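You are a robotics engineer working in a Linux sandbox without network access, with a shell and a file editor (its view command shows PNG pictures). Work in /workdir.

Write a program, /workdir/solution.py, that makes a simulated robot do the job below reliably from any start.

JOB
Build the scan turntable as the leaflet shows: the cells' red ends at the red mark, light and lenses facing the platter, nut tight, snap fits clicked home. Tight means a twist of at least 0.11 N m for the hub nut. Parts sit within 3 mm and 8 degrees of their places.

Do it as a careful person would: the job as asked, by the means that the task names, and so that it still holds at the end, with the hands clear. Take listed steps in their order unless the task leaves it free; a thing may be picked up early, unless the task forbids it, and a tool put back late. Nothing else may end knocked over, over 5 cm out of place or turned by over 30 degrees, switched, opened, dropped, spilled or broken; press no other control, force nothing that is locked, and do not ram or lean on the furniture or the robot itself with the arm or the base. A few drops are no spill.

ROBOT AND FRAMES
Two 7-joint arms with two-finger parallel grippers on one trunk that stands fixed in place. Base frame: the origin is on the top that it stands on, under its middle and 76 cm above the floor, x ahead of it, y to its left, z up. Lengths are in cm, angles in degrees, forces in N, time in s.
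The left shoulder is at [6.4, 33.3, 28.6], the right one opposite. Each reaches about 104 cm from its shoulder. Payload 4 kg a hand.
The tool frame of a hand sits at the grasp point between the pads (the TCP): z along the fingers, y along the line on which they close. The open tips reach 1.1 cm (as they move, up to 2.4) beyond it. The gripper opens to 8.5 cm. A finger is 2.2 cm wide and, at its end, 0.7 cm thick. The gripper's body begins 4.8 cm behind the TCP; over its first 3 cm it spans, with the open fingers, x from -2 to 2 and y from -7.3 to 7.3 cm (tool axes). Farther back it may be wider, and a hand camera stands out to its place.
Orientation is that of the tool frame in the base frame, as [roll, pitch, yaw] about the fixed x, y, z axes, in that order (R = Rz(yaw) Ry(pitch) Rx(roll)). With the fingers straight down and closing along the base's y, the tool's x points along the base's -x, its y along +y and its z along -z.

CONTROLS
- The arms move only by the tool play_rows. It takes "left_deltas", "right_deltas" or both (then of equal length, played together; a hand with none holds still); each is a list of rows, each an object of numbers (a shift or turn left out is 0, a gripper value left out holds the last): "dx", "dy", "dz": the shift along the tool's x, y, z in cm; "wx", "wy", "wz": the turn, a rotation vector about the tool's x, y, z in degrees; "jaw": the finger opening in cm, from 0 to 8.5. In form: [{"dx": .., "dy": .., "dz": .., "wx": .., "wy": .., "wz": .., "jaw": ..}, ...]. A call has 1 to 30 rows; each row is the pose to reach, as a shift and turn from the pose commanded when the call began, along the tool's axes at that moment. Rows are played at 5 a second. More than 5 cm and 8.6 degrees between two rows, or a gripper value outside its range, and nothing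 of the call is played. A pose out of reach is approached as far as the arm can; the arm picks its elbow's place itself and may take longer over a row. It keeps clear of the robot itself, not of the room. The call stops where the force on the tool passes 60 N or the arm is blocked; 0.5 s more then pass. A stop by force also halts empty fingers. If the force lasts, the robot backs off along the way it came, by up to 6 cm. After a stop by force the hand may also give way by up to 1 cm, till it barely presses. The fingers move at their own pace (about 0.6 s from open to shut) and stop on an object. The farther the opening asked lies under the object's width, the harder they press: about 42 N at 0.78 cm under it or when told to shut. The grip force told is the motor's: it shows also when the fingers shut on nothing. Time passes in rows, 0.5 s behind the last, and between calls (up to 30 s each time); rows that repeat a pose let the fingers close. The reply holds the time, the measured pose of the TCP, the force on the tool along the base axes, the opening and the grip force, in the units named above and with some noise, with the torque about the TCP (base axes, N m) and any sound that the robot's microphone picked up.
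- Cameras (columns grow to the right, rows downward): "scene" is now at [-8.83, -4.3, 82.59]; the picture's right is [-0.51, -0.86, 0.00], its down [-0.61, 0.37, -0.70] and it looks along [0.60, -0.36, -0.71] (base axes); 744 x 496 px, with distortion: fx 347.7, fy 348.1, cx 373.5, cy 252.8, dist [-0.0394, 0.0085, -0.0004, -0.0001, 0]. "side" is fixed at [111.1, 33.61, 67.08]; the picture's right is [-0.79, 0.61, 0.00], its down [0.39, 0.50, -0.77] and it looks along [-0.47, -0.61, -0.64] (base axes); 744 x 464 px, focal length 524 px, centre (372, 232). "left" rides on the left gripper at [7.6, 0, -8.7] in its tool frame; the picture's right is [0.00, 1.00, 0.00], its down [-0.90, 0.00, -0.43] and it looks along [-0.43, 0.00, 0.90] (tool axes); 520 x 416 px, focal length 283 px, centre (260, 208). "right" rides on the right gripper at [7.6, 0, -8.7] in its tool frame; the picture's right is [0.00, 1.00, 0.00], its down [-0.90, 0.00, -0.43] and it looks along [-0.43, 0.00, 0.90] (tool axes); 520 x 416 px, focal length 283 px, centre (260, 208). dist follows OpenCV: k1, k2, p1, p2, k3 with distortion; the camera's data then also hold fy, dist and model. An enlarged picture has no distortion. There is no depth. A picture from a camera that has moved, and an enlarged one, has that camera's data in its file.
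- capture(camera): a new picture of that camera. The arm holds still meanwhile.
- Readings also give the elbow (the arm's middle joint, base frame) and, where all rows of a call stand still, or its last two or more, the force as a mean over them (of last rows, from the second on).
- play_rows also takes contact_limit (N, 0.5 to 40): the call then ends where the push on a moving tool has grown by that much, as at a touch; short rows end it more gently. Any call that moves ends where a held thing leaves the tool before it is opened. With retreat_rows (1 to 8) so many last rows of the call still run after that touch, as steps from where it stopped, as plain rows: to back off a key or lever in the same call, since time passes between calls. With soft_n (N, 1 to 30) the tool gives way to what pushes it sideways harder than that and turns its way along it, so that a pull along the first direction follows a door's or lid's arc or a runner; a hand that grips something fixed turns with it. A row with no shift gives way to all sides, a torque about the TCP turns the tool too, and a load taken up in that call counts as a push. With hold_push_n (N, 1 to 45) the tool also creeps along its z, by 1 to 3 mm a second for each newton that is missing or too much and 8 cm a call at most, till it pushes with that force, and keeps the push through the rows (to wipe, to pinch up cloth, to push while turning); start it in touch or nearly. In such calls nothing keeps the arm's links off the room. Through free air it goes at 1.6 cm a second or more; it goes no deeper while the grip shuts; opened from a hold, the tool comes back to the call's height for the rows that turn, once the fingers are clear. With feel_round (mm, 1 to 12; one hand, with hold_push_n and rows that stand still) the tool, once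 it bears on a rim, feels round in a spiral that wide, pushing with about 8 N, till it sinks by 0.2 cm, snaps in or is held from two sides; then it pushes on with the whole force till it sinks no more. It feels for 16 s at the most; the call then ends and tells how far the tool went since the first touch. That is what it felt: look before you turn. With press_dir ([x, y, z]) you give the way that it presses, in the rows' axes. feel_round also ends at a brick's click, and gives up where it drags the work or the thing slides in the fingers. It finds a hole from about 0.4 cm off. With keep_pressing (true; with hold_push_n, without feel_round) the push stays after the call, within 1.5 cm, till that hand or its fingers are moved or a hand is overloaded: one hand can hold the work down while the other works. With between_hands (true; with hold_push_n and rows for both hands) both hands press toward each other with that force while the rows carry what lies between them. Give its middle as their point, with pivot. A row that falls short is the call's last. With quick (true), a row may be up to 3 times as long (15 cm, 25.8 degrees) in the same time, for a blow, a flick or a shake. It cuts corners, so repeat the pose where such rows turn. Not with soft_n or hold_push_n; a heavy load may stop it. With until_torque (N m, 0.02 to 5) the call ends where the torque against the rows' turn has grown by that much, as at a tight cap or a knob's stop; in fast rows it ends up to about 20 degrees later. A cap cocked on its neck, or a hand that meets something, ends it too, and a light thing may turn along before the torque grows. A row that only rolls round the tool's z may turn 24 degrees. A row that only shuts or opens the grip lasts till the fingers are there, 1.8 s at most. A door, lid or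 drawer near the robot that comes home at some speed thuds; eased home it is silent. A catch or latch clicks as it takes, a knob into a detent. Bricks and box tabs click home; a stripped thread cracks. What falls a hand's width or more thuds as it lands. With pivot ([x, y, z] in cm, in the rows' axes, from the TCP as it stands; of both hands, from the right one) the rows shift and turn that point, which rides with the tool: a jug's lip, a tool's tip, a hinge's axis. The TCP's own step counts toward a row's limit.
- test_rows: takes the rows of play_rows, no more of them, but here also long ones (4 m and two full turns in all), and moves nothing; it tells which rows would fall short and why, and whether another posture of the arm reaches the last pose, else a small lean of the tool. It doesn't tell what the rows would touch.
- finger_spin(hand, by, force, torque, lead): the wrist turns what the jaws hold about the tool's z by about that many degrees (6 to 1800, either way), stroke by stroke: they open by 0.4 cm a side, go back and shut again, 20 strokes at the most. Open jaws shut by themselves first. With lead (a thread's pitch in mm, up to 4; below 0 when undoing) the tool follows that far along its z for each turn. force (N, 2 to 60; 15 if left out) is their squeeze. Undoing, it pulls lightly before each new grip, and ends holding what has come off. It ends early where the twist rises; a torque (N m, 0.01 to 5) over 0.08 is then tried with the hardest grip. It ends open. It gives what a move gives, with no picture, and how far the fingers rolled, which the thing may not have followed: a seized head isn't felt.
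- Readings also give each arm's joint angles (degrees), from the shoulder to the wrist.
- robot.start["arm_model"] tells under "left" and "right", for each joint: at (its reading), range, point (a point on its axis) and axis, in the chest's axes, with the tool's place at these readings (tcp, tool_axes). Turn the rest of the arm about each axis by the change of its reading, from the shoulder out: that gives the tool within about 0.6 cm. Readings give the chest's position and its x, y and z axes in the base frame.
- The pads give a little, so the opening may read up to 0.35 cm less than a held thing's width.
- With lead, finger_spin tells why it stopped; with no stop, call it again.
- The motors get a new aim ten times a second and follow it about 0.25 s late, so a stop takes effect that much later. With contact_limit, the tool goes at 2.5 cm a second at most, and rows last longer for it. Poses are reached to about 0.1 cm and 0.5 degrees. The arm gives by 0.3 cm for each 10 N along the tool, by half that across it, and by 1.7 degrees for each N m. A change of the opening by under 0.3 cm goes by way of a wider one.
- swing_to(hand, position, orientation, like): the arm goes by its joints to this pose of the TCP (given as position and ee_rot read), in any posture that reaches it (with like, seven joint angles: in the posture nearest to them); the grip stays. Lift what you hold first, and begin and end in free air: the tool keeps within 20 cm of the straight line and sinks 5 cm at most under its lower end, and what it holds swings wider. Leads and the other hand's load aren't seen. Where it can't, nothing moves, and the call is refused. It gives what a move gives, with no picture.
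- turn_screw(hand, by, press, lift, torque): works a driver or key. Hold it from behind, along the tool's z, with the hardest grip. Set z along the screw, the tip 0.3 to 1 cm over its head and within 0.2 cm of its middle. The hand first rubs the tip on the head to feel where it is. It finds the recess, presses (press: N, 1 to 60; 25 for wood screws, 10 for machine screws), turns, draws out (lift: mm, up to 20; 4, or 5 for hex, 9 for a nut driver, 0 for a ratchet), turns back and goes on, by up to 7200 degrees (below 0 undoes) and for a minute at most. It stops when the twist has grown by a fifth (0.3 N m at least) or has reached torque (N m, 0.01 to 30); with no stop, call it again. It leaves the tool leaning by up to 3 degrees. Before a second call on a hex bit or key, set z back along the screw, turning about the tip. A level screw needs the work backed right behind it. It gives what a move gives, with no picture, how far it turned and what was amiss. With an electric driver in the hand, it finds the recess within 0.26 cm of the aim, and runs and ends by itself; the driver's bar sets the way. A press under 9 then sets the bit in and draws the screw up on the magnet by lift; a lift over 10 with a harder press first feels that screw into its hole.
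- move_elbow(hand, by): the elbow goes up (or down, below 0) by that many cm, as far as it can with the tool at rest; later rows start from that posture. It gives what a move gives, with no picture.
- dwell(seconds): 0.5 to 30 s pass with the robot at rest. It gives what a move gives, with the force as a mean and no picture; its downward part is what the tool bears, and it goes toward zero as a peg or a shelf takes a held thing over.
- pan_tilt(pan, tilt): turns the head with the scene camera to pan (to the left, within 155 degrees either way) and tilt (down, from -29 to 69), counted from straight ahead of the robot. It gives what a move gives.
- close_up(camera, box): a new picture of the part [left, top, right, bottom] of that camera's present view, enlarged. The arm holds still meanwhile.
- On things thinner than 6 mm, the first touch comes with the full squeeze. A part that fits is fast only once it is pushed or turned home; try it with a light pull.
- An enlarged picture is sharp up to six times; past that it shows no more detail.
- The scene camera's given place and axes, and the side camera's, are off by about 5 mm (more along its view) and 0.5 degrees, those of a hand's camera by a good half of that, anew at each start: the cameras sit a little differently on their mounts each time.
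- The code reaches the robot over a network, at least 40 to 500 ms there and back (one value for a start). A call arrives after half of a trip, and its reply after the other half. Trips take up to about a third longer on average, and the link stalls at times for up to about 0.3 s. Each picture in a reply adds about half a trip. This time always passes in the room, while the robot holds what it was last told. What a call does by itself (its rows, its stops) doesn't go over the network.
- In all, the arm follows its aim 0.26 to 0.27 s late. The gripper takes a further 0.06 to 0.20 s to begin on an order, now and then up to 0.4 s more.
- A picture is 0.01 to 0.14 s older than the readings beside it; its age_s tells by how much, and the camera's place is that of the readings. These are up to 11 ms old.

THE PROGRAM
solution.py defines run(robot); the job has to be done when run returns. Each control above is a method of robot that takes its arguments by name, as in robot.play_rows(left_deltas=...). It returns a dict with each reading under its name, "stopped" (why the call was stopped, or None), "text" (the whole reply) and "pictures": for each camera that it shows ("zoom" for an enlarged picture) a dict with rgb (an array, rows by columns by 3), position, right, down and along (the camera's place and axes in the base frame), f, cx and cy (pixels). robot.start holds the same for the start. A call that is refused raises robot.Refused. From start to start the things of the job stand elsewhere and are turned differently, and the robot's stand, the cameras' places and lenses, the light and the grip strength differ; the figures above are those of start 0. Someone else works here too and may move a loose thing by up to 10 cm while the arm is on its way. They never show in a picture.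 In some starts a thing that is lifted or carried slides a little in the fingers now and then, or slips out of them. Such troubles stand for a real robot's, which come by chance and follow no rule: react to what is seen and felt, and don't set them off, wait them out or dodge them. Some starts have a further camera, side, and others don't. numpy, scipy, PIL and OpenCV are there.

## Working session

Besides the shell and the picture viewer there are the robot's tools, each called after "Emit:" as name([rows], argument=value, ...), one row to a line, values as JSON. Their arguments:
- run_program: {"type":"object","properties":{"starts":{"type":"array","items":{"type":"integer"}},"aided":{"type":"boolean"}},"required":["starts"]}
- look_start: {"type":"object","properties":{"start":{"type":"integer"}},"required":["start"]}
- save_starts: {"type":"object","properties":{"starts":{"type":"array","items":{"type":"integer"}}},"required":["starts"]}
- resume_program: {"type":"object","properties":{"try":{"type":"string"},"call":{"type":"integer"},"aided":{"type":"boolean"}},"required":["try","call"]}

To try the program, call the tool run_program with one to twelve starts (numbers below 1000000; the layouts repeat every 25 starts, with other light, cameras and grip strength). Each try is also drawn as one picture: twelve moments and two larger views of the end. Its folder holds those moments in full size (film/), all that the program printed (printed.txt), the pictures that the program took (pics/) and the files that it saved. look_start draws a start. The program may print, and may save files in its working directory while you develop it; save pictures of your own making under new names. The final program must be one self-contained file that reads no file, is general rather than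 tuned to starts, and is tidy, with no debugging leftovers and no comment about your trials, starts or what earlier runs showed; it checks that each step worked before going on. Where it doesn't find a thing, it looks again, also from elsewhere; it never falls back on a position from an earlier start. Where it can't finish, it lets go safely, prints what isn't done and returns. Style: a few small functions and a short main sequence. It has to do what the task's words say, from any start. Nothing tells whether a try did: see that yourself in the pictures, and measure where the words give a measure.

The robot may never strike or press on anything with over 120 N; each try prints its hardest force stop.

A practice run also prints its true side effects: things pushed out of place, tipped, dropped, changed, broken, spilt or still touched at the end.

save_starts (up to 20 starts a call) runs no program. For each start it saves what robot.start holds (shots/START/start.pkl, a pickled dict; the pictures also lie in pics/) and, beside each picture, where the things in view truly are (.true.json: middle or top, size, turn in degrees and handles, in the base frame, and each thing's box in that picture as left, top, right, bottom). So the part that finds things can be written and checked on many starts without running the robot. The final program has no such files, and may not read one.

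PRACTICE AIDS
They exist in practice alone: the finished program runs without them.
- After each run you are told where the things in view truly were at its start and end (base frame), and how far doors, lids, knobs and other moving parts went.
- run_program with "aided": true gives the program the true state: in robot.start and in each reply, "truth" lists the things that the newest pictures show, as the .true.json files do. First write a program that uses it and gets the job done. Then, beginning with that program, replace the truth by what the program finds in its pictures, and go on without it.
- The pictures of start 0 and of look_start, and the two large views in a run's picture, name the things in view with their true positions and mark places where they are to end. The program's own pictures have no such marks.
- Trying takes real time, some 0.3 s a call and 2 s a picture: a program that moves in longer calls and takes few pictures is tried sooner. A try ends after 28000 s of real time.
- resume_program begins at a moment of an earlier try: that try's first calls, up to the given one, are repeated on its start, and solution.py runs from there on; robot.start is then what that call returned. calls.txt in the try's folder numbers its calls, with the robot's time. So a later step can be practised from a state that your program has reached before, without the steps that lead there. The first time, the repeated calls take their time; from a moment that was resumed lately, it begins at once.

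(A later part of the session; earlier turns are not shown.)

```bash
cd /workdir; cat src/c_vision.py
```

```text
# ---------------------------------------------------------------- seeing

MOUNT = pose((7.6, 0, -8.7), (0, -25.5, 0)) @ spin(90)
BINS = 8

# For each colour: its hue (log red/green, log blue/green), the spread of both, and the span of
# its brightness beside that of the picture's light places.
COLOURS = {'red': ((0.95, -0.27), (0.25, 0.25), (0, 9)),
           'green': ((-0.62, -0.38), (0.22, 0.22), (0, 9)),
           'blue': ((-0.22, 0.26), (0.14, 0.14), (0, 9)),
           'yellow': ((0.18, -1.0), (0.12, 0.45), (0, 9)),
           'wood': ((0.35, -0.68), (0.12, 0.24), (0, 9)),
           'mat': ((-0.03, -0.02), (0.13, 0.16), (0, 9)),
           'pale': ((0.02, -0.03), (0.1, 0.15), (0.6, 9)),
           'grey': ((0.02, 0), (0.1, 0.15), (0.2, 9)),
           'black': ((0.02, 0), (0.15, 0.2), (0, 0.62)),
           'metal': ((0.12, -0.2), (0.2, 0.4), (0, 9)),
           'hole': ((0, 0), (9, 9), (0, 9))}


def tip(opening):
    """How far the finger tips reach beyond the tool's centre."""
    return np.interp(opening, (0, 1.5, 2.5, 4, 6, 8.5), (2.39, 2.43, 2.4, 2.23, 1.88, 1.08))


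@functools.lru_cache(None)
def fingers(opening):
    """The fingers as they stand in the camera's way, in the tool's frame."""
    end, pad = tip(opening) + 0.1, opening / 2
    finger = [box(2.3, (pad - 0.08, pad + 0.8), (end - 4, end), 'black'),
              box(2.4, (pad - 0.08, pad + 1.5), (end - 5.5, end - 1.9), 'black'),
              Solid(rectangle(3.9, (0.5, 6.2), -7), rectangle(3.9, (pad, pad + 2), end - 5), 'black')]
    return Kind('fingers', Model(finger + moved(finger, spin(180)), 3), 'black', 2)


def hue(rgb):
    light = np.log(np.asarray(rgb, np.float32) + 6)
    return light[..., ::2] - light[..., 1:2]


class Camera:
    """A hand camera: its place on the tool, and how it shows a neutral grey."""

    def __init__(self):
        self.mount, self.cast = MOUNT, np.zeros(2, np.float32)


class View:
    """A picture, with the pose of the tool that took it."""

    def __init__(self, picture, camera, tool, opening):
        self.rgb, self.focal = picture['rgb'], picture['f']
        self.centre = np.array([picture['cx'], picture['cy']]) - 0.5
        self.size = np.array(self.rgb.shape[1::-1])
        self.camera, self.tool = camera, tool
        self.fingers = Thing(fingers(round(opening, 1)), tool)
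        self.level = float(np.percentile(self.rgb[::8, ::8].mean(2), 85))

    @property
    def pose(self):
        return self.tool @ self.camera.mount

    @property
    def eye(self):
        return self.pose[:3, 3]

    def project(self, points):
        q = apply(inv(self.pose), points)
        return q[..., :2] / np.maximum(q[..., 2:], 0.1) * self.focal + self.centre

    def inside(self, pixels):
        return ((pixels > 2) & (pixels < self.size - 3)).all(-1)

    def scale(self, point):
        """Pixels to the cm at that point."""
        return self.focal / max(apply(inv(self.pose), point)[2], 1)

    def ground(self, pixels, height):
        """Where the rays through these pixels come down to that height."""
        rays = np.insert((pixels - self.centre) / self.focal, 2, 1, -1) @ self.pose[:3, :3].T
        return self.eye + rays * (height - self.eye[2]) / np.minimum(rays[..., 2:], -0.05)

    def shows(self, points, others=()):
        """Which points lie in the picture, behind neither the fingers nor other things."""
        shown = self.inside(self.project(points))
        for thing in (self.fingers, *others):
            model, rays = thing.kind.model, unit(points - self.eye)
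            near = shown & (norm(np.cross(thing.middle - self.eye, rays)) < model.radius)
            if near.any():
                back = inv(thing.pose)
                shown[near] = ~model.hides(apply(back, points[near]), apply(back, self.eye))
        return shown

    def covered(self, things, margin):
        """The mask of the pixels that these things or the fingers cover."""
        mask = np.zeros(self.rgb.shape[:2], np.uint8)
        for thing in (self.fingers, *things):
            model, rim = thing.kind.model, 1 + int(2 * margin * min(self.scale(thing.middle), 50))
            corners = apply(thing.pose, model.corners)
            ahead, pixels = (corners - self.eye) @ self.pose[:3, 2] > 0.1, self.project(corners)
            if self.inside(pixels).any() or ahead.all() and self.inside(pixels.mean(0)):
                for i in np.split(np.arange(len(corners)), model.first_corner[1:]):
                    outline = cv2.convexHull(np.int32(pixels[i].clip(-9000, 9000)))
                    cv2.fillConvexPoly(mask, outline, 1)
                    cv2.polylines(mask, [outline], True, 1, rim)
        return mask

    @functools.lru_cache(8)
    def outlines(self, thing):
        """The mask of the pixels on which the edges of a thing are to be expected."""
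        model, mask = thing.kind.model, np.zeros(self.rgb.shape[:2], np.uint8)
        i = model.edges_seen(apply(inv(thing.pose), self.eye), len(model.points))
        ends = model.points[i, None] + (model.along * model.length[:, None])[i, None] * [[-0.5], [0.5]]
        strokes = np.int32(np.round(self.project(apply(thing.pose, ends))).clip(-9000, 9000))
        return cv2.polylines(mask, strokes, False, 1, 2 + int(0.1 * min(self.scale(thing.middle), 60)))

    def open_at(self, pixels, things, margin=0.3):
        """Which of these pixels lie in the picture, and not on the fingers or these things."""
        return self.inside(pixels) & (sample(self.covered(things, margin), pixels) == 0)

    def likeness(self, rgb, colour):
        """From 0 to 1, how well these pixel values fit that colour."""
        middle, spread, (low, high) = np.float32(COLOURS[colour])
        off = (hue(rgb) - self.camera.cast - middle) / spread
        light = np.asarray(rgb, np.float32).mean(-1) / self.level
        return (np.exp(-(off ** 2).sum(-1) / 4)
                * np.clip(1 + 5 * np.minimum(light - low, high - light), 0, 1))


def sample(image, pixels):
    flat = pixels.reshape(-1, pixels.shape[-2], 2).astype(np.float32)
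    found = cv2.remap(image, flat, None, cv2.INTER_LINEAR, borderMode=cv2.BORDER_REPLICATE)
    return found.reshape(pixels.shape[:-1] + image.shape[2:])


def contours(rgb):
    """For each pixel, how surely an edge runs there, and twice the angle across it."""
    light = np.log(np.asarray(rgb, np.float32) + 25)
    x, y = (cv2.Sobel(light, -1, *order, scale=0.125) for order in ((1, 0), (0, 1)))
    cos, sin = (x * x - y * y).mean(2), (2 * x * y).mean(2)
    strength = np.hypot(cos, sin)
    return strength / (strength + 0.03 ** 2), np.arctan2(sin, cos)


class Patch:
    """A square of a view round a point, at a set scale, as maps to match a model against."""

    def __init__(self, view, model, point, half, scale, others):
        self.view, self.model, self.zoom = view, model, scale / view.scale(point)
        self.corner = view.project(point) - half * scale / self.zoom
        steps = np.arange(int(2 * half * scale)) / self.zoom
        pixels = np.dstack(np.meshgrid(steps, steps)) + self.corner
        rgb = sample(cv2.GaussianBlur(view.rgb, (0, 0), max(0.6, 0.6 / self.zoom)), pixels)
        blind = ~view.open_at(pixels, others, 0)
        sure, across = contours(rgb)
        facing = [sure * np.maximum(np.cos(across - 2 * np.pi * k / BINS), 0) ** 2
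                  for k in range(BINS)]
        edges = [cv2.GaussianBlur(cv2.dilate(f, np.ones((3, 3))), (0, 0), 0.8) for f in facing]
        self.edges = np.where(blind, 0.25, edges - 0.3 * cv2.blur(sure, (7, 7)))
        self.colours = np.where(blind, 0.6, [view.likeness(rgb, name) for name in model.palette])

    def place(self, points):
        return (self.view.project(points) - self.corner) * self.zoom

    def scores(self, T, reach):
        """How well the model fits, from the pose T shifted by up to so many pixels each way."""
        model, eye = self.model, apply(inv(T), self.view.eye)
        edge, face = model.edges_seen(eye, 80), model.surface_seen(eye, 30)
        at = self.place(apply(T, model.points[edge]))
        along = self.place(apply(T, model.points[edge] + 0.05 * model.along[edge])) - at
        bins = np.round(np.arctan2(along[:, 0], -along[:, 1]) / np.pi * BINS).astype(int) % BINS
        colour = slid(self.colours, model.colours[face], self.place(apply(T, model.surface[face])),
                      np.ones(len(face)), reach)
        return (0.2 + 0.8 * colour) * slid(self.edges, bins, at, model.length[edge] * norm(along),
                                           reach)


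def slid(maps, layers, places, weights, reach):
    """The weighted mean of the maps at these places, for each shift of them all within reach."""
    windows = sliding_window_view(maps, (2 * reach + 1,) * 2, axis=(1, 2))
    u, v = np.clip(np.round(places).astype(int) - reach, 0, windows.shape[1] - 1).T
    return np.tensordot(np.float32(weights / max(weights.sum(), 1e-9)), windows[layers, v, u], 1)


@functools.lru_cache(None)
def turns_of(kind, ways=1, lean=0):
    """Orientations that cover a kind's first ways of lying, leaning by up to so many degrees."""
    step, rests = 18 if lean else 12, kind.rests[:ways]
    leans = [np.eye(4)] + [spin(a) @ pitch(tilt) @ spin(-a) for tilt in range(18, lean + 1, 18)
                           for a in np.arange(0, 360, 20 / np.sin(np.radians(min(tilt, 170))))]
    turns = np.array([tilt @ spin(a) @ rest for tilt in leans for rest in rests
                      for a in range(0, 360, step)])
    marks = np.c_[turns[:, :3, 2], turns[:, :3, 0] * (kind.folds < ROUND)]
    twin, keep = marks * [1, 1, 1, *[1 - 2 * (kind.folds == 2)] * 3], np.ones(len(turns), bool)
    for i in range(len(turns)):
        if keep[i]:
            alike = np.minimum(norm(marks[i + 1:] - marks[i]), norm(twin[i + 1:] - marks[i]))
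            keep[i + 1:] &= alike > np.radians(0.8 * step)
    return turns[keep]


def search(views, kind, turns, point, reach, heights, others=(), count=3):
    """The best few poses within reach of a point, with the lowest corner at one of the heights."""
    model = kind.model
    scale, level = min(28 / model.radius, 12), np.mean(heights)
    half = 1.3 * (model.radius + 1.4 * reach + np.ptp(heights) / 2) + 3 / scale
    steps = np.arange(-int(reach * scale), int(reach * scale) + 1) / scale
    shifts = np.stack(np.meshgrid(steps, steps, heights - level), -1).reshape(-1, 3)
    patches = [Patch(view, model, point, half, scale, others) for view in views]
    moves = [np.round(p.place(point + shifts) - p.place(point)).astype(int) for p in patches]
    reaches = [min(abs(move).max(), int(half * scale) - 2) for move in moves]
    cells = [np.clip(move + far, 0, 2 * far) @ [1, 2 * far + 1] for move, far in zip(moves, reaches)]
    found = []
    for turn in turns:
        low = apply(turn, model.points)[:, 2].min() - apply(turn, model.middle)[2]
        T = placed(turn, [*point[:2], level - low]) @ shift(*-model.middle)
        total = sum(patch.scores(T, far).ravel()[cell]
                    for patch, far, cell in zip(patches, reaches, cells)) / len(views)
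        found.append(Thing(kind, pose(shifts[total.argmax()]) @ T, total.max()))
    distinct = []
    for thing in sorted(found, key=lambda thing: -thing.score):
        if len(distinct) < count and all(misfit(thing, other.pose)[1] > 25 for other in distinct):
            distinct.append(thing)
    return distinct


def likenesses(kind, T):
    """All the poses in which a part looks as it does in T; a round one has its y level first."""
    if kind.folds == ROUND:
        T = T @ spin(np.degrees(np.arctan2(T[2, 1], T[2, 0])))
    return np.array([T @ spin(360 * k / kind.folds) for k in range(kind.folds)])


def upset(kind, T):
    """By how many degrees a part in the pose T is tipped from the way it sits in the build."""
    return abs(angle(T[:3, 2], UP) - angle(kind.rests[0][:3, 2], UP))


def mistakes(thing):
    """The orientations that a thing's own may easily have been taken for."""
    turns = (0,) if thing.kind.folds == ROUND else (0, 90, 180, 270)
    return [thing.pose @ pitch(flip) @ spin(turn) for flip in (0, 180) for turn in turns]


def misfit(thing, T):
    """How far, in cm and degrees, a thing is from the pose T, its symmetry allowed for."""
    kind, step = thing.kind, inv(T) @ thing.pose
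    if kind.folds == ROUND:
        turn = angle(step[:3, 2], UP)
        turn = min(turn, 180 - turn) if kind is ROLLER else turn
    else:
        turn = min(norm(rotvec(step @ spin(180 * k))) for k in range(kind.folds))
    return norm(thing.middle - apply(T, kind.model.middle)), turn


def match(view, thing, reach, others):
    """For the edge points in view: where they are, the direction across the edge, how far
    that way the picture shows an edge, how clearly, and the length that each stands for."""
    model, T = thing.kind.model, thing.pose
    i = model.edges_seen(apply(inv(T), view.eye), 600)
    i = i[view.shows(apply(T, model.points[i]), others)]
    points = apply(T, model.points[i])
    if not len(i):
        return points, points, *np.zeros((3, 0))
    at, scale = view.project(points), view.scale(points.mean(0))
    along = view.project(apply(T, model.points[i] + 0.02 * model.along[i])) - at
    length, along = model.length[i] * np.minimum(norm(along) / (0.02 * scale), 1), unit(along)
    across = np.c_[-along[:, 1], along[:, 0]]
    grain = max(1, view.focal / 700)
    wide = max(1.5 * grain, reach * scale)
    steps = np.arange(-int(3 * wide / grain) - 3, int(3 * wide / grain) + 4) * grain / 2
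    smooth = cv2.GaussianBlur(view.rgb.astype(np.float32), (0, 0), 0.8 * grain)
    profile = np.log(25 + sum(sample(smooth, (at + k * grain * along)[:, None]
                                     + steps[:, None] * across[:, None]) for k in (-2, 0, 2)) / 3)
    slope = norm(np.gradient(profile, axis=1)) * 2 / np.sqrt(3)
    inner = slope[:, 1:-1]
    peaks = (inner >= slope[:, :-2]) & (inner > slope[:, 2:])
    j = np.argmax(peaks * np.sqrt(inner) * np.exp(-(steps[1:-1] / wide) ** 2 / 2), 1) + 1
    a, b, c = (slope[np.arange(len(j)), j + k] for k in (-1, 0, 1))
    off = steps[j] + np.clip((a - c) / np.minimum(a - 2 * b + c, -1e-9), -1, 1) * grain / 4
    normals = np.c_[across, -(across * (at - view.centre)).sum(1) / view.focal]
    depth = apply(inv(view.pose), points)[:, 2]
    return (points, normals @ view.pose[:3, :3].T, off * depth / view.focal,
            b * b / (b * b + 0.02 ** 2), length)


FREE = (1, 1, 1, 20, 20, 20)
LEVEL = (1, 1, 1, 0.01, 0.01, 5)
FLAT = (1, 1, 0.001, 0.01, 0.01, 3)
CLOSE_FIT = (0.4, 0.3, 0.2, 0.15, 0.1, 0.07, 0.05, 0.05)
WIDE_FIT = (0.8, 0.6, *CLOSE_FIT)


def fit(views, thing, reaches, others=(), leeway=FREE, pivot=None, camera=None):
    """The thing, moved until its edges lie on those of the pictures. The leeway is how far it
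    may plausibly shift, and turn about its middle or a pivot. A given camera is set right too."""
    frame, moved_by = pose(thing.middle if pivot is None else pivot), np.zeros(12)
    leeway = np.r_[leeway, [0.3] * 3 + [0.5] * 3 if camera else [1e-4] * 6]
    first, mount = inv(frame) @ thing.pose, camera and camera.mount
    thing = Thing(thing.kind, thing.pose)
    for reach in reaches:
        normal, right = np.diag(leeway ** -2.0), -moved_by / leeway ** 2
        for view in views:
            points, across, off, clear, length = match(view, thing, reach, others)
            rows = [np.c_[across @ F[:3, :3], np.radians(np.cross(points - F[:3, 3], across))
                          @ F[:3, :3]] for F in (frame, view.pose)]
            rows = np.c_[rows[0], -rows[1]]
            weights = clear * length / (1 + (2 * off / reach) ** 2) / 0.03 ** 2
            normal, right = normal + rows.T * weights @ rows, right + rows.T * weights @ off
        moved_by += np.linalg.solve(normal, right)
        thing.pose = frame @ pose(moved_by[:3], moved_by[3:6]) @ first
        if camera:
            camera.mount = mount @ pose(moved_by[6:9], moved_by[9:])
    thing.score = np.mean([agreement(view, thing, others) for view in views])
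    return thing


def levelled(thing):
    """The thing, tipped the least way that lets it stand or lie level."""
    axes = likenesses(thing.kind, thing.pose)[0, :3, :3].T
    upmost = max([*axes, *-axes], key=lambda axis: axis[2])
    return Thing(thing.kind, pose(thing.middle, swing(upmost, UP)) @ pose(-thing.middle) @ thing.pose)


def fit_resting(views, guess, others):
    """The best fit from a guess; a level one unless the pictures clearly speak against it."""
    free = fit(views, guess, CLOSE_FIT, others)
    level = fit(views, levelled(free), CLOSE_FIT[2:], others, LEVEL)
    best = level if level.score > free.score - 0.02 else free
    if best.kind is BUSH and upset(BUSH, best.pose) > 90:
        best.pose = best.pose @ shift(z=1) @ pitch(180)
    return best


def agreement(view, thing, others=()):
    """From 0 to 1, how well a picture bears out the thing's edges and colours."""
    model, near = thing.kind.model, max(0.06, 1.2 / view.scale(thing.middle))
    _, _, off, clear, length = match(view, thing, near, others)
    face = model.surface_seen(apply(inv(thing.pose), view.eye), 100)
    face = face[view.shows(apply(thing.pose, model.surface[face]), others)]
    if length.sum() < 1 or not len(face):
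        return 0
    rgb = sample(view.rgb, view.project(apply(thing.pose, model.surface[face])))
    colour = np.choose(model.colours[face], [view.likeness(rgb, c) for c in model.palette]).mean()
    return np.average(clear * np.exp(-(off / near) ** 2 / 2), weights=length) * (0.2 + 0.8 * colour)


def novelty(views, thing, base):
    """The share of a thing's edges that do not lie where the base shows edges of its own."""
    model, fresh = thing.kind.model, [[True]]
    for view in views:
        points = apply(thing.pose, model.points[model.edges_seen(apply(inv(thing.pose), view.eye), 200)])
        fresh.append((sample(view.outlines(base), view.project(points)) == 0)[view.shows(points)])
    return np.concatenate(fresh).mean()


def colour_cast(views, base):
    """The hue in which the views show the plate of the base, which is a neutral grey."""
    plate = apply(base.pose, [(x, y, 0) for x in range(-9, 11) for y in (-6, 6)])
    return np.median(np.vstack([hue(sample(view.rgb, view.project(plate)))[view.shows(plate)]
                                for view in views]), axis=0)


def spots(view, kind, height, others, most):
    """The points at that height under which the picture has outlines and the kind's colour."""
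    size = np.sort(np.ptp(kind.model.cloud, axis=0))[1] * view.scale(view.ground(view.size / 2, 0))
    rgb = cv2.GaussianBlur(view.rgb, (0, 0), 1)[::2, ::2]
    free = 1 - view.covered(others, 0.3)[::2, ::2]
    sure, across = contours(rgb)
    layers = sure, sure * np.cos(across), sure * np.sin(across), view.likeness(rgb, kind.colour)
    total, cos, sin, colour = (ndimage.gaussian_filter(ndimage.uniform_filter(
        layer * free, int(0.6 * size)), size / 12) for layer in layers)
    hope = np.sqrt(np.maximum(total - np.hypot(cos, sin), 0)) * colour * free
    v, u = np.nonzero((hope == ndimage.maximum_filter(hope, int(size / 3) + 3)) & (hope > 0.025))
    best = np.argsort(-hope[v, u])[:most]
    return view.ground(2.0 * np.c_[u[best], v[best]], height)
```

```bash
cd /workdir; cat src/d_bench.py src/e_arm.py
```

```text
# ---------------------------------------------------------------- the bench

GRID = 0.125
BENCH_CORNER, BENCH_CELLS = np.array([-72.0, -40.0]), (720, 1152)


def grown(grid, cm):
    size = 2 * int(round(cm / GRID)) + 1
    shape = cv2.MORPH_ELLIPSE if cm < 1.5 else cv2.MORPH_RECT
    return cv2.dilate(grid, cv2.getStructuringElement(shape, (size, size)))


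def opened(mask, cm):
    return grown(1 - grown(np.uint8(~mask), cm / 2), cm / 2) > 0


def depth_in(mask):
    """For each cell of the mask, the distance to its border."""
    return cv2.distanceTransform(np.uint8(mask), cv2.DIST_L2, 3) * GRID


def stretch(wood, seen, column):
    """The columns round a given one in which most of what was seen is not wood."""
    runs = ndimage.label(wood.sum(0) < 0.5 * seen.sum(0))[0]
    return runs == runs[column]


class Bench:
    """Maps of the bench round the base: where the mat lies, and where unknown things stand."""

    def __init__(self, base, views, pillars):
        self.frame, self.pillars = placed(base.pose, base.pose[:3, 3] * [1, 1, 0]), pillars
        seen, wood = np.zeros((2, *BENCH_CELLS), bool)
        for view in views:
            window, pixels, rgb = self.plan_view(view)
            shown = view.open_at(pixels, [])
            seen[window] |= shown
            wood[window] |= shown & (view.likeness(rgb, 'wood') > 0.6)
        outline = cv2.convexHull(cv2.findNonZero(np.uint8(opened(wood, 0.7))))
        self.table = cv2.fillConvexPoly(np.zeros(BENCH_CELLS, np.uint8), outline, 1)
        seen, (row, column) = seen & (self.table > 0), self.cells(base.middle)
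        rows = self.cells(base.cloud)[0]
        for _ in range(2):
            columns = stretch(wood[rows], seen[rows], column)
            rows = stretch(wood[:, columns].T, seen[:, columns].T, row)
        self.mat = np.outer(rows, columns)
        self.clutter, self.seen = np.zeros((2, *BENCH_CELLS), bool)
        self.note(views, [base])

    def cells(self, points):
        """The rows and columns of the maps that lie under these points."""
        at = np.round((apply(inv(self.frame), points)[..., :2] - BENCH_CORNER) / GRID).astype(int)
        return at[..., 1].clip(0, BENCH_CELLS[0] - 1), at[..., 0].clip(0, BENCH_CELLS[1] - 1)

    def places(self, rows, columns):
        x, y = BENCH_CORNER
        return apply(self.frame, np.stack([x + GRID * columns, y + GRID * rows,
                                           MAT_TOP + 0 * rows], -1))

    def floor(self, point):
        return MAT_TOP * self.mat[self.cells(point)]

    def plan_view(self, view):
        """The window of the maps that a view takes in, the pixels of its cells, their colours."""
        corners = view.ground(view.size * [[0, 0], [0, 1], [1, 0], [1, 1]], MAT_TOP)
        window = tuple(slice(i.min(), i.max() + 1) for i in self.cells(corners))
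        pixels = view.project(self.places(*np.mgrid[window]))
        blur = max(0.8, 0.06 * view.scale(corners.mean(0)))
        return window, pixels, sample(cv2.GaussianBlur(view.rgb, (0, 0), blur), pixels)

    def note(self, views, things):
        """Maps anew what these views show: clutter stands where none of them shows bare ground."""
        framed, seen, bare = np.zeros((3, *BENCH_CELLS), bool)
        on_mat, on_table = depth_in(~self.mat) < 0.8, depth_in(self.mat) < 0.8
        for view in views:
            window, pixels, rgb = self.plan_view(view)
            shown = view.open_at(pixels, things + self.pillars)
            framed[window] |= view.inside(pixels)
            seen[window] |= shown
            bare[window] |= shown & (on_mat[window] & (view.likeness(rgb, 'mat') > 0.5)
                                     | on_table[window] & (view.likeness(rgb, 'wood') > 0.5))
        odd = seen & ~bare & (depth_in(self.table) > 1.5)
        odd = np.where(on_table, opened(odd, 1.2), opened(odd, 0.25))
        taken = functools.reduce(self.stamp, things, np.zeros(BENCH_CELLS, np.float32))
        self.clutter[seen], self.seen = odd[seen], self.seen | seen
        self.clutter[(grown(taken, 0.25) > 0) | (grown(taken, 2) > 0) & framed & ~seen] = False

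    def stamp(self, heights, thing):
        """Raises a height map by the solids of a thing."""
        for solid in thing.kind.model.solids:
            corners = apply(thing.pose, np.vstack([solid.lower, solid.upper]))
            rows, columns = self.cells(corners)
            window = heights[rows.min():rows.max() + 1, columns.min():columns.max() + 1]
            outline = cv2.convexHull(np.int32(np.c_[columns - columns.min(), rows - rows.min()]))
            np.maximum(window, cv2.fillConvexPoly(np.zeros_like(window), outline,
                                                  corners[:, 2].max()), out=window)
        return heights

    def bulky(self):
        """The mask of the clutter that is too large to be a part."""
        labels = ndimage.label(self.clutter)[0]
        return self.clutter & (np.bincount(labels.ravel())[labels] * GRID ** 2 > 200)

    def clutter_heights(self):
        """Unknown things are taken to be about as high as they are wide. Bulky ones, such as
        the leaflet's stand, are taken to rise steeply away from the mat."""
        high = grown(1 + 2 * depth_in(self.clutter), 4) * self.clutter
        bulky, away = self.bulky(), depth_in(~self.mat)
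        if bulky.any():
            stand = bulky | ~self.seen & (grown(np.uint8(bulky), 8) > 0)
            high = np.maximum(high, stand * (1 + 1.7 * (away - away[bulky].min())))
        return np.float32(MAT_TOP * self.mat + np.minimum(high, 28))

    def terrain(self, things, least=0):
        heights = functools.reduce(self.stamp, (*things, *self.pillars), self.clutter_heights())
        return Terrain(self, heights, least)


class Terrain:
    """The height of everything on the bench, with a narrow and a wide margin round it."""

    def __init__(self, bench, heights, least):
        self.bench, self.narrow = bench, grown(heights, 0.125)
        self.wide = np.maximum(grown(heights, 1.25), least)

    def above(self, points, wide=True):
        """By how much the lowest of these points clears what is under it."""
        heights = self.wide if wide else self.narrow
        return (points[..., 2] - heights[self.bench.cells(points)]).min(-1)

    def height(self, point):
        return self.wide[self.bench.cells(point)]

    def free_places(self, room):
        """Places on the mat or the table with so much bare room round them."""
        bench = self.bench
        bare = bench.seen & (self.narrow < MAT_TOP + 0.1)
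        free = np.maximum(depth_in(bare & bench.mat), depth_in(bare & ~bench.mat & bench.table) - 1)
        places = bench.places(*(16 * i for i in np.nonzero(free[::16, ::16] > room)))
        return np.c_[places[:, :2], bench.floor(places)]


def shares(views, thing, others):
    """How much of the thing each view shows."""
    return np.array([view.shows(thing.cloud[::9], others).mean() for view in views])


def sunk(thing, bench, others):
    """Whether a thing reaches into the bench, or deep into one of the others."""
    points = thing.cloud[::5]
    return (points[:, 2].min() < bench.floor(points).min() - 0.4
            or any(other.kind.model.holds(apply(inv(other.pose), points), margin).mean() > share
                   for other in others for margin, share in ((0.1, 0.5), (-0.3, 0.12))))


def screened(thing, others, direction):
    """Whether much of a thing has one of the others before it, in that direction."""
    points, eye = thing.cloud[::9], thing.middle + 100 * direction
    return any(other.kind.model.hides(*(apply(inv(other.pose), p) for p in (points, eye))).mean()
               > 0.35 for other in others)


def merit(thing):
    """A thing's score, less a little if it would have had to topple over."""
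    return thing.score * (1 - 0.15 * (upset(thing.kind, thing.pose) > 60))


def recognise(views, bench, guess, others, top):
    """The pose that a part near the guess, and not higher than top, has in close views of it.
    The first of the others is the base, whose edges must not be taken for the part's."""
    def credible(thing):
        return not sunk(thing, bench, others) and novelty(views, thing, others[0]) > 0.56

    kind, best = guess.kind, fit_resting(views, guess, others)
    distance, turn = misfit(best, guess.pose)
    best.score *= distance < 1 and turn < 12 or credible(best)
    heights = np.arange(bench.floor(guess.cloud).min(), min(top, 15) + 0.6, 0.3)
    for enough, *ways in ((1, 1, 0), (0.55, len(kind.rests), 36), (0.45, 1, 180)):
        if best.score < enough:
            guesses = search(views, kind, [*mistakes(best), *turns_of(kind, *ways)], guess.middle,
                             2, heights)
            fits = [fit_resting(views, guess, others) for guess in guesses]
            best = max([best, *filter(credible, fits)], key=merit)
    gap = best.cloud[:, 2].min() - bench.floor(best.middle)
    return Thing(kind, shift(z=-gap * (abs(gap) < 0.27)) @ best.pose, best.score)


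def apart(views, thing, others):
    """Whether a thing stands clear of the others, and is not just a second reading of one."""
    return (not screened(thing, others, -UP)
            and (shares(views, thing, others) >= 0.6 * shares(views, thing, []) - 0.1).all())


def best_first(things):
    return sorted(things, key=lambda thing: -thing.score)


def sightings(views, bench, kind, known, thorough, lift=0):
    """Poses in which a part of this kind may be at rest, so far above the bench."""
    lean = 36 if kind.model.radius < 2 else 18 if len(kind.rests) == 1 else 0
    turns = turns_of(kind, len(kind.rests), lean) if thorough else turns_of(kind)
    on_table, bulky, found, things = grown(bench.table, 0.5), bench.bulky(), [], []
    for view in views:
        for point in spots(view, kind, MAT_TOP + lift + kind.model.middle[2], known, 12 if lift else 6):
            if on_table[bench.cells(point)]:
                found += search([view], kind, turns, point, 1.2 + 0.5 * kind.model.radius,
                                [bench.floor(point) + lift], known, count=2)
    for thing in best_first(found)[:24 if lift else 12]:
        shown = shares(views, thing, known)
        if shown.sum() > 0.7:
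            thing = fit(list(itertools.compress(views, shown > 0.5 * shown.max())), thing,
                        CLOSE_FIT[:5], known, (1, 1, 0.3, 4, 4, 10))
            cell = bench.cells(thing.middle)
            thing.score = merit(thing) * on_table[cell] * (1 - 0.4 * bulky[cell])
            things.append(thing)
    return things


def foremost(things, count):
    """So many of the best things, each in a place of its own."""
    things = best_first(thing for thing in things if thing.score > 0.25)
    return [thing for i, thing in enumerate(things)
            if all(norm(thing.middle - better.middle) > 2 for better in things[:i])][:count]


def whereabouts(views, bench, kind, others):
    """The likeliest few poses of a part, on the bench or on the base: the first of the others."""
    base = others[0]
    on_base = [replace(thing, score=thing.score * novelty([view], thing, base))
               for view in itertools.compress(views, shares(views, base, []) > 0.2)
               for thing in sightings([view], bench, kind, others[1:], True, lift=2.5)
               if screened(thing, [base], -UP)]
    return best_first(foremost(sightings(views, bench, kind, others, True), 3) + foremost(on_base, 2))


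def spot_base(views, kind):
    """The base, as one of the views shows it, or None."""
    guesses = [fit([view], guess, (1, 0.7, 0.5, 0.3, 0.2, 0.2), leeway=FLAT)
               for view in views for point in spots(view, BASE, 2, [], 8)
               for guess in search([view], kind, turns_of(BASE), point, 8, [MAT_TOP], count=1)]
    return max((guess for guess in guesses if guess.score > 0.42), key=merit, default=None)


def identify(views, bench, parts, base):
    """Finds these parts on the bench, the large and plain ones first."""
    found, doubtful = [], []

    def adopt(candidates, least):
        for thing in best_first(candidates):
            part = next((p for p in parts if p.kind is thing.kind and p not in found), None)
            if part and thing.score > least and apart(views, thing, found):
                part.pose, part.score = thing.pose, thing.score
                found.append(part)

    for thorough in (False, True):
        wanted = dict.fromkeys(part.kind for part in parts if part not in found)
        for kind in sorted(wanted, key=lambda kind: -kind.model.radius):
            candidates = sightings(views, bench, kind, [base, *found], thorough)
            adopt(candidates, 0.6)
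            doubtful += candidates
    adopt(doubtful, 0.3)
# ---------------------------------------------------------------- the arm

UPPER_ARM, FOREARM, HAND = 42.1, 31.4, 31.0
NEAREST, FARTHEST = 26.5, 72.3
WIDE_OPEN = 8.5


class Arm:
    """One arm. Rows count from the pose last commanded, which is kept track of as the aim."""

    def __init__(self, robot, side):
        self.robot, self.side, self.sign = robot, side, 1 if side == 'right' else -1
        self.shoulder = np.add(robot.start['chest position'], (6, -33 * self.sign, 0))
        self.camera, self.heard = Camera(), set()
        self.read(robot.start)
        self.aim = self.pose

    def read(self, reply):
        self.pose = pose(reply[self.side + '_position'])
        self.pose[:3, :3] = Rotation.from_euler('xyz', reply[self.side + '_ee_rot'], True).as_matrix()
        self.opening = reply[self.side + '_gripper_width']
        self.angles = np.array(reply[self.side + '_joint angles'])
        self.force = np.array(reply.get(self.side + '_mean force', reply[self.side + '_force']))

    def call(self, control, **arguments):
        try:
            reply = getattr(self.robot, control)(**arguments)
        except self.robot.Refused as refusal:
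            raise Setback(f'{control} was refused: {refusal}') from None
        self.heard.update(re.findall(r'\b(snap|pop)', ' '.join(re.findall('heard.*', reply['text']))))
        if self.side + '_position' in reply:
            self.read(reply)
        return reply

    def has_heard(self, sound):
        """Whether that sound has come since this was last asked."""
        heard = sound in self.heard
        self.heard.discard(sound)
        return heard

    def act(self, control, **arguments):
        """A control that moves this hand in its own way."""
        reply = self.call(control, hand=self.side, **arguments)
        self.aim = self.pose
        return reply

    # -- postures, with the elbow up

    def joints(self, T):
        """For one pose or many: the wrist's distance from the shoulder, and the joint angles."""
        x, y, height = np.moveaxis(T[..., :3, 3] - HAND * T[..., :3, 2] - self.shoulder, -1, 0)
        out, heading = np.hypot(x, y), np.arctan2(y, x)
        far = np.hypot(out, height)
        bend = np.arccos(np.clip((far ** 2 - UPPER_ARM ** 2 - FOREARM ** 2)
                                 / (2 * UPPER_ARM * FOREARM), -1, 1))
        lean = np.arctan2(out, height) - np.arctan2(FOREARM * np.sin(bend),
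                                                    UPPER_ARM + FOREARM * np.cos(bend))
        forearm = Rotation.from_euler('ZY', np.stack([heading, lean + bend], -1)).as_matrix()
        R = np.swapaxes(forearm, -1, -2) @ T[..., :3, :3]
        return far, np.degrees([self.sign * heading, lean, 0 * lean, bend,
                                -self.sign * np.arctan2(R[..., 1, 2], R[..., 0, 2]),
                                np.arccos(np.clip(R[..., 2, 2], -1, 1)),
                                -self.sign * np.arctan2(-R[..., 2, 1], R[..., 2, 0])])

    def strain(self, T):
        """How awkward these poses are for the arm; infinite for those out of its reach."""
        far, (_, lean, _, _, twist, flex, roll) = self.joints(T)
        easy = ((NEAREST < far) & (far < FARTHEST) & (lean > -25) & (10 < flex) & (flex < 112)
                & (abs(twist) < 95) & (abs(roll) < 160))
        return np.where(easy, 0.03 * abs(roll) + 0.3 * np.maximum(abs(roll) - 135, 0)
                        + 4 * np.maximum(abs(far - 49.5) - 21, 0), np.inf)

    def headroom(self, T, terrain):
        """By how much the upper arm and the forearm clear the terrain, even if the elbow sags."""
        heading, lean = self.joints(T)[1][:2]
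        elbow = self.shoulder + UPPER_ARM * (spin(self.sign * heading) @ pitch(lean))[:3, 2] - 5 * UP
        axes = np.vstack([np.linspace(elbow, self.shoulder, 9)[:5],
                          np.linspace(elbow, apply(T, (0, 0, -HAND)), 8)])
        return terrain.above(np.vstack([axes + corner for corner in rectangle(8, 8, -4.5)]))

    def posture(self, T):
        """A pose as the wrist's reach, heading and height, and the tool's lean and roll."""
        x, y, height = T[:3, 3] - HAND * T[:3, 2] - self.shoulder
        heading = np.degrees(np.arctan2(y, x))
        tool = spin(-heading) @ T
        lean = swing(-UP, tool[:3, 2])
        upright = pose(turn=-lean) @ tool
        roll = np.degrees(np.arctan2(-upright[0, 1], upright[1, 1]))
        likely = 180 + self.sign * self.joints(T)[1][6]
        return np.array([np.hypot(x, y), heading, height, *lean[:2],
                         likely + (roll - likely + 180) % 360 - 180])

    def pose_of(self, posture, lift=0):
        out, heading, height, *lean, roll = posture
        height += lift
        out = min(out, np.sqrt(max((FARTHEST + 0.4) ** 2 - height ** 2, 1)))
        return (pose(self.shoulder) @ spin(heading) @ pose((out, 0, height), (*lean, 0))
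                @ spin(roll) @ DOWN @ shift(z=HAND))

    # -- moves

    def play(self, poses, jaw=None, **options):
        """Goes through these poses; returns why it stopped early, or None."""
        while poses:
            start, poses = self.aim, straight(self.aim, poses[0], 4.9) + poses[1:]
            batch, poses = poses[:30], poses[30:]
            steps = [inv(start) @ T for T in batch]
            rows = [dict(zip(('dx', 'dy', 'dz', 'wx', 'wy', 'wz'),
                             map(float, (*step[:3, 3], *rotvec(step)))),
                         **({} if jaw is None else {'jaw': float(jaw)})) for step in steps]
            stopped = self.call('play_rows', **{self.side + '_deltas': rows}, **options)['stopped']
            if 'hold_push_n' in options:
                self.aim = shift(z=self.pose[2, 3] - start[2, 3]) @ start
            elif stopped or norm((self.pose - batch[-1])[:3, 3]) > 0.6:
                way = [between(A, B, share / 10) for A, B in zip([start] + batch, batch)
                       for share in range(11)]
                nearest = min(way, key=lambda T: norm((T - self.pose)[:3, 3]))
                self.aim = nearest if norm((nearest - self.pose)[:3, 3]) < 0.25 else self.pose
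            else:
                trust = 0.6 if norm(steps[-1][:3, 3]) > 8 else 0.2
                self.aim = between(batch[-1], self.pose, trust * (norm(self.force) < 2.5))
            if stopped and 'left the tool' in stopped:
                raise Setback('it slipped out of the fingers')
            if stopped:
                return stopped
        return None

    def line(self, T, step=2.0, **options):
        return self.play(straight(self.aim, T, step), **options)

    def settle(self, T):
        """Goes to a pose near by, and corrects if the tool is not truly there."""
        self.line(T, 1)
        for _ in range(3):
            if norm((self.pose - T)[:2, 3]) > 0.11:
                self.play([T])

    def jaws(self, opening):
        self.play([self.aim] * 2, jaw=opening)

    def push(self, force, **options):
        """Presses straight down."""
        self.play([self.aim] * 5, hold_push_n=force, press_dir=list(-self.aim[2, :3]), **options)

    def swing_to(self, T):
        turn = Rotation.from_matrix(T[:3, :3]).as_euler('xyz', True)
        self.act('swing_to', position=T[:3, 3].tolist(), orientation=turn.tolist(),
                 like=self.joints(T)[1].tolist())

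    def lift(self, posture, points, room, terrain):
        """How far a posture has to be raised for the arm and these points of the tool to pass."""
        lift = max(0, room - terrain.above(apply(self.pose_of(posture), points)))
        while self.headroom(self.pose_of(posture, lift), terrain) < 0 and lift < 25:
            lift += 1
        return lift

    def travel(self, goal, terrain, load=None, jaw=None):
        """Goes round the shoulder to the goal, as low as the terrain lets the hand and its load."""
        points = hand(*[round(self.opening, 1)] * 2 if load else (0, WIDE_OPEN)).cloud
        room = 2.2 + 0.35 * load.kind.model.radius if load else 1.5
        if load:
            points = np.vstack([points, apply(inv(self.pose), load.cloud[::3])])
        start, end = self.posture(self.aim), self.posture(goal)
        way = end - start
        tilt = norm(way[3:5])
        length = norm(way[[0, 2]]) + np.radians(abs(way[1]) * (end[0] + 20) + tilt * HAND)
        count = int(max(length / (2.5 if load else 3.5), (abs(way[1] + way[5]) + tilt) / 7.5)) + 1
        postures = np.linspace(start, end, count + 1)
        lifts = [self.lift(posture, points, room, terrain) for posture in postures]
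        lifts = ndimage.maximum_filter(lifts, 3)
        lifts = np.minimum(np.maximum.accumulate(lifts), np.maximum.accumulate(lifts[::-1])[::-1])
        route = [self.pose_of(posture, lift) for posture, lift in zip(postures, lifts)]
        rise = straight(self.aim, route[0], 1.2 if load else 3) + route[:1]
        across = [T for a, b in zip(route, route[1:]) for T in straight(a, b, 4.8)]
        self.follow(rise + across + route[-1:] + straight(route[-1], goal, 2), jaw)

    def follow(self, route, jaw):
        """Goes along a route in stretches, and raises the elbow whenever it has swung aside."""
        length = 10 if tilts(np.array(route)).max() > 35 else 30
        for first in range(0, len(route), length):
            if self.play(route[first:first + length], jaw=jaw):
                raise Setback('the arm was stopped on its way')
            if abs(self.angles[2]) > 22:
                aim = self.aim
                self.act('move_elbow', by=25)
                self.line(aim)

    def picture(self, point=None, radius=0):
        """A view of what lies within the radius round a point, or of all that the camera sees."""
        whole = View(self.robot.start['pictures'][self.side], self.camera, self.pose, self.opening)
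        box = np.r_[0, 0, whole.size]
        if point is not None:
            half = np.round(np.clip(radius * whole.scale(point), 36, 200) / 4) * np.array([5, 4])
            middle = np.clip(np.round(whole.project(point)), half, whole.size - half)
            box = np.r_[middle - half, middle + half]
        reply = self.call('close_up', camera=self.side, box=[int(edge) for edge in box])
        return View(reply['pictures']['zoom'], self.camera, self.pose, self.opening)
```

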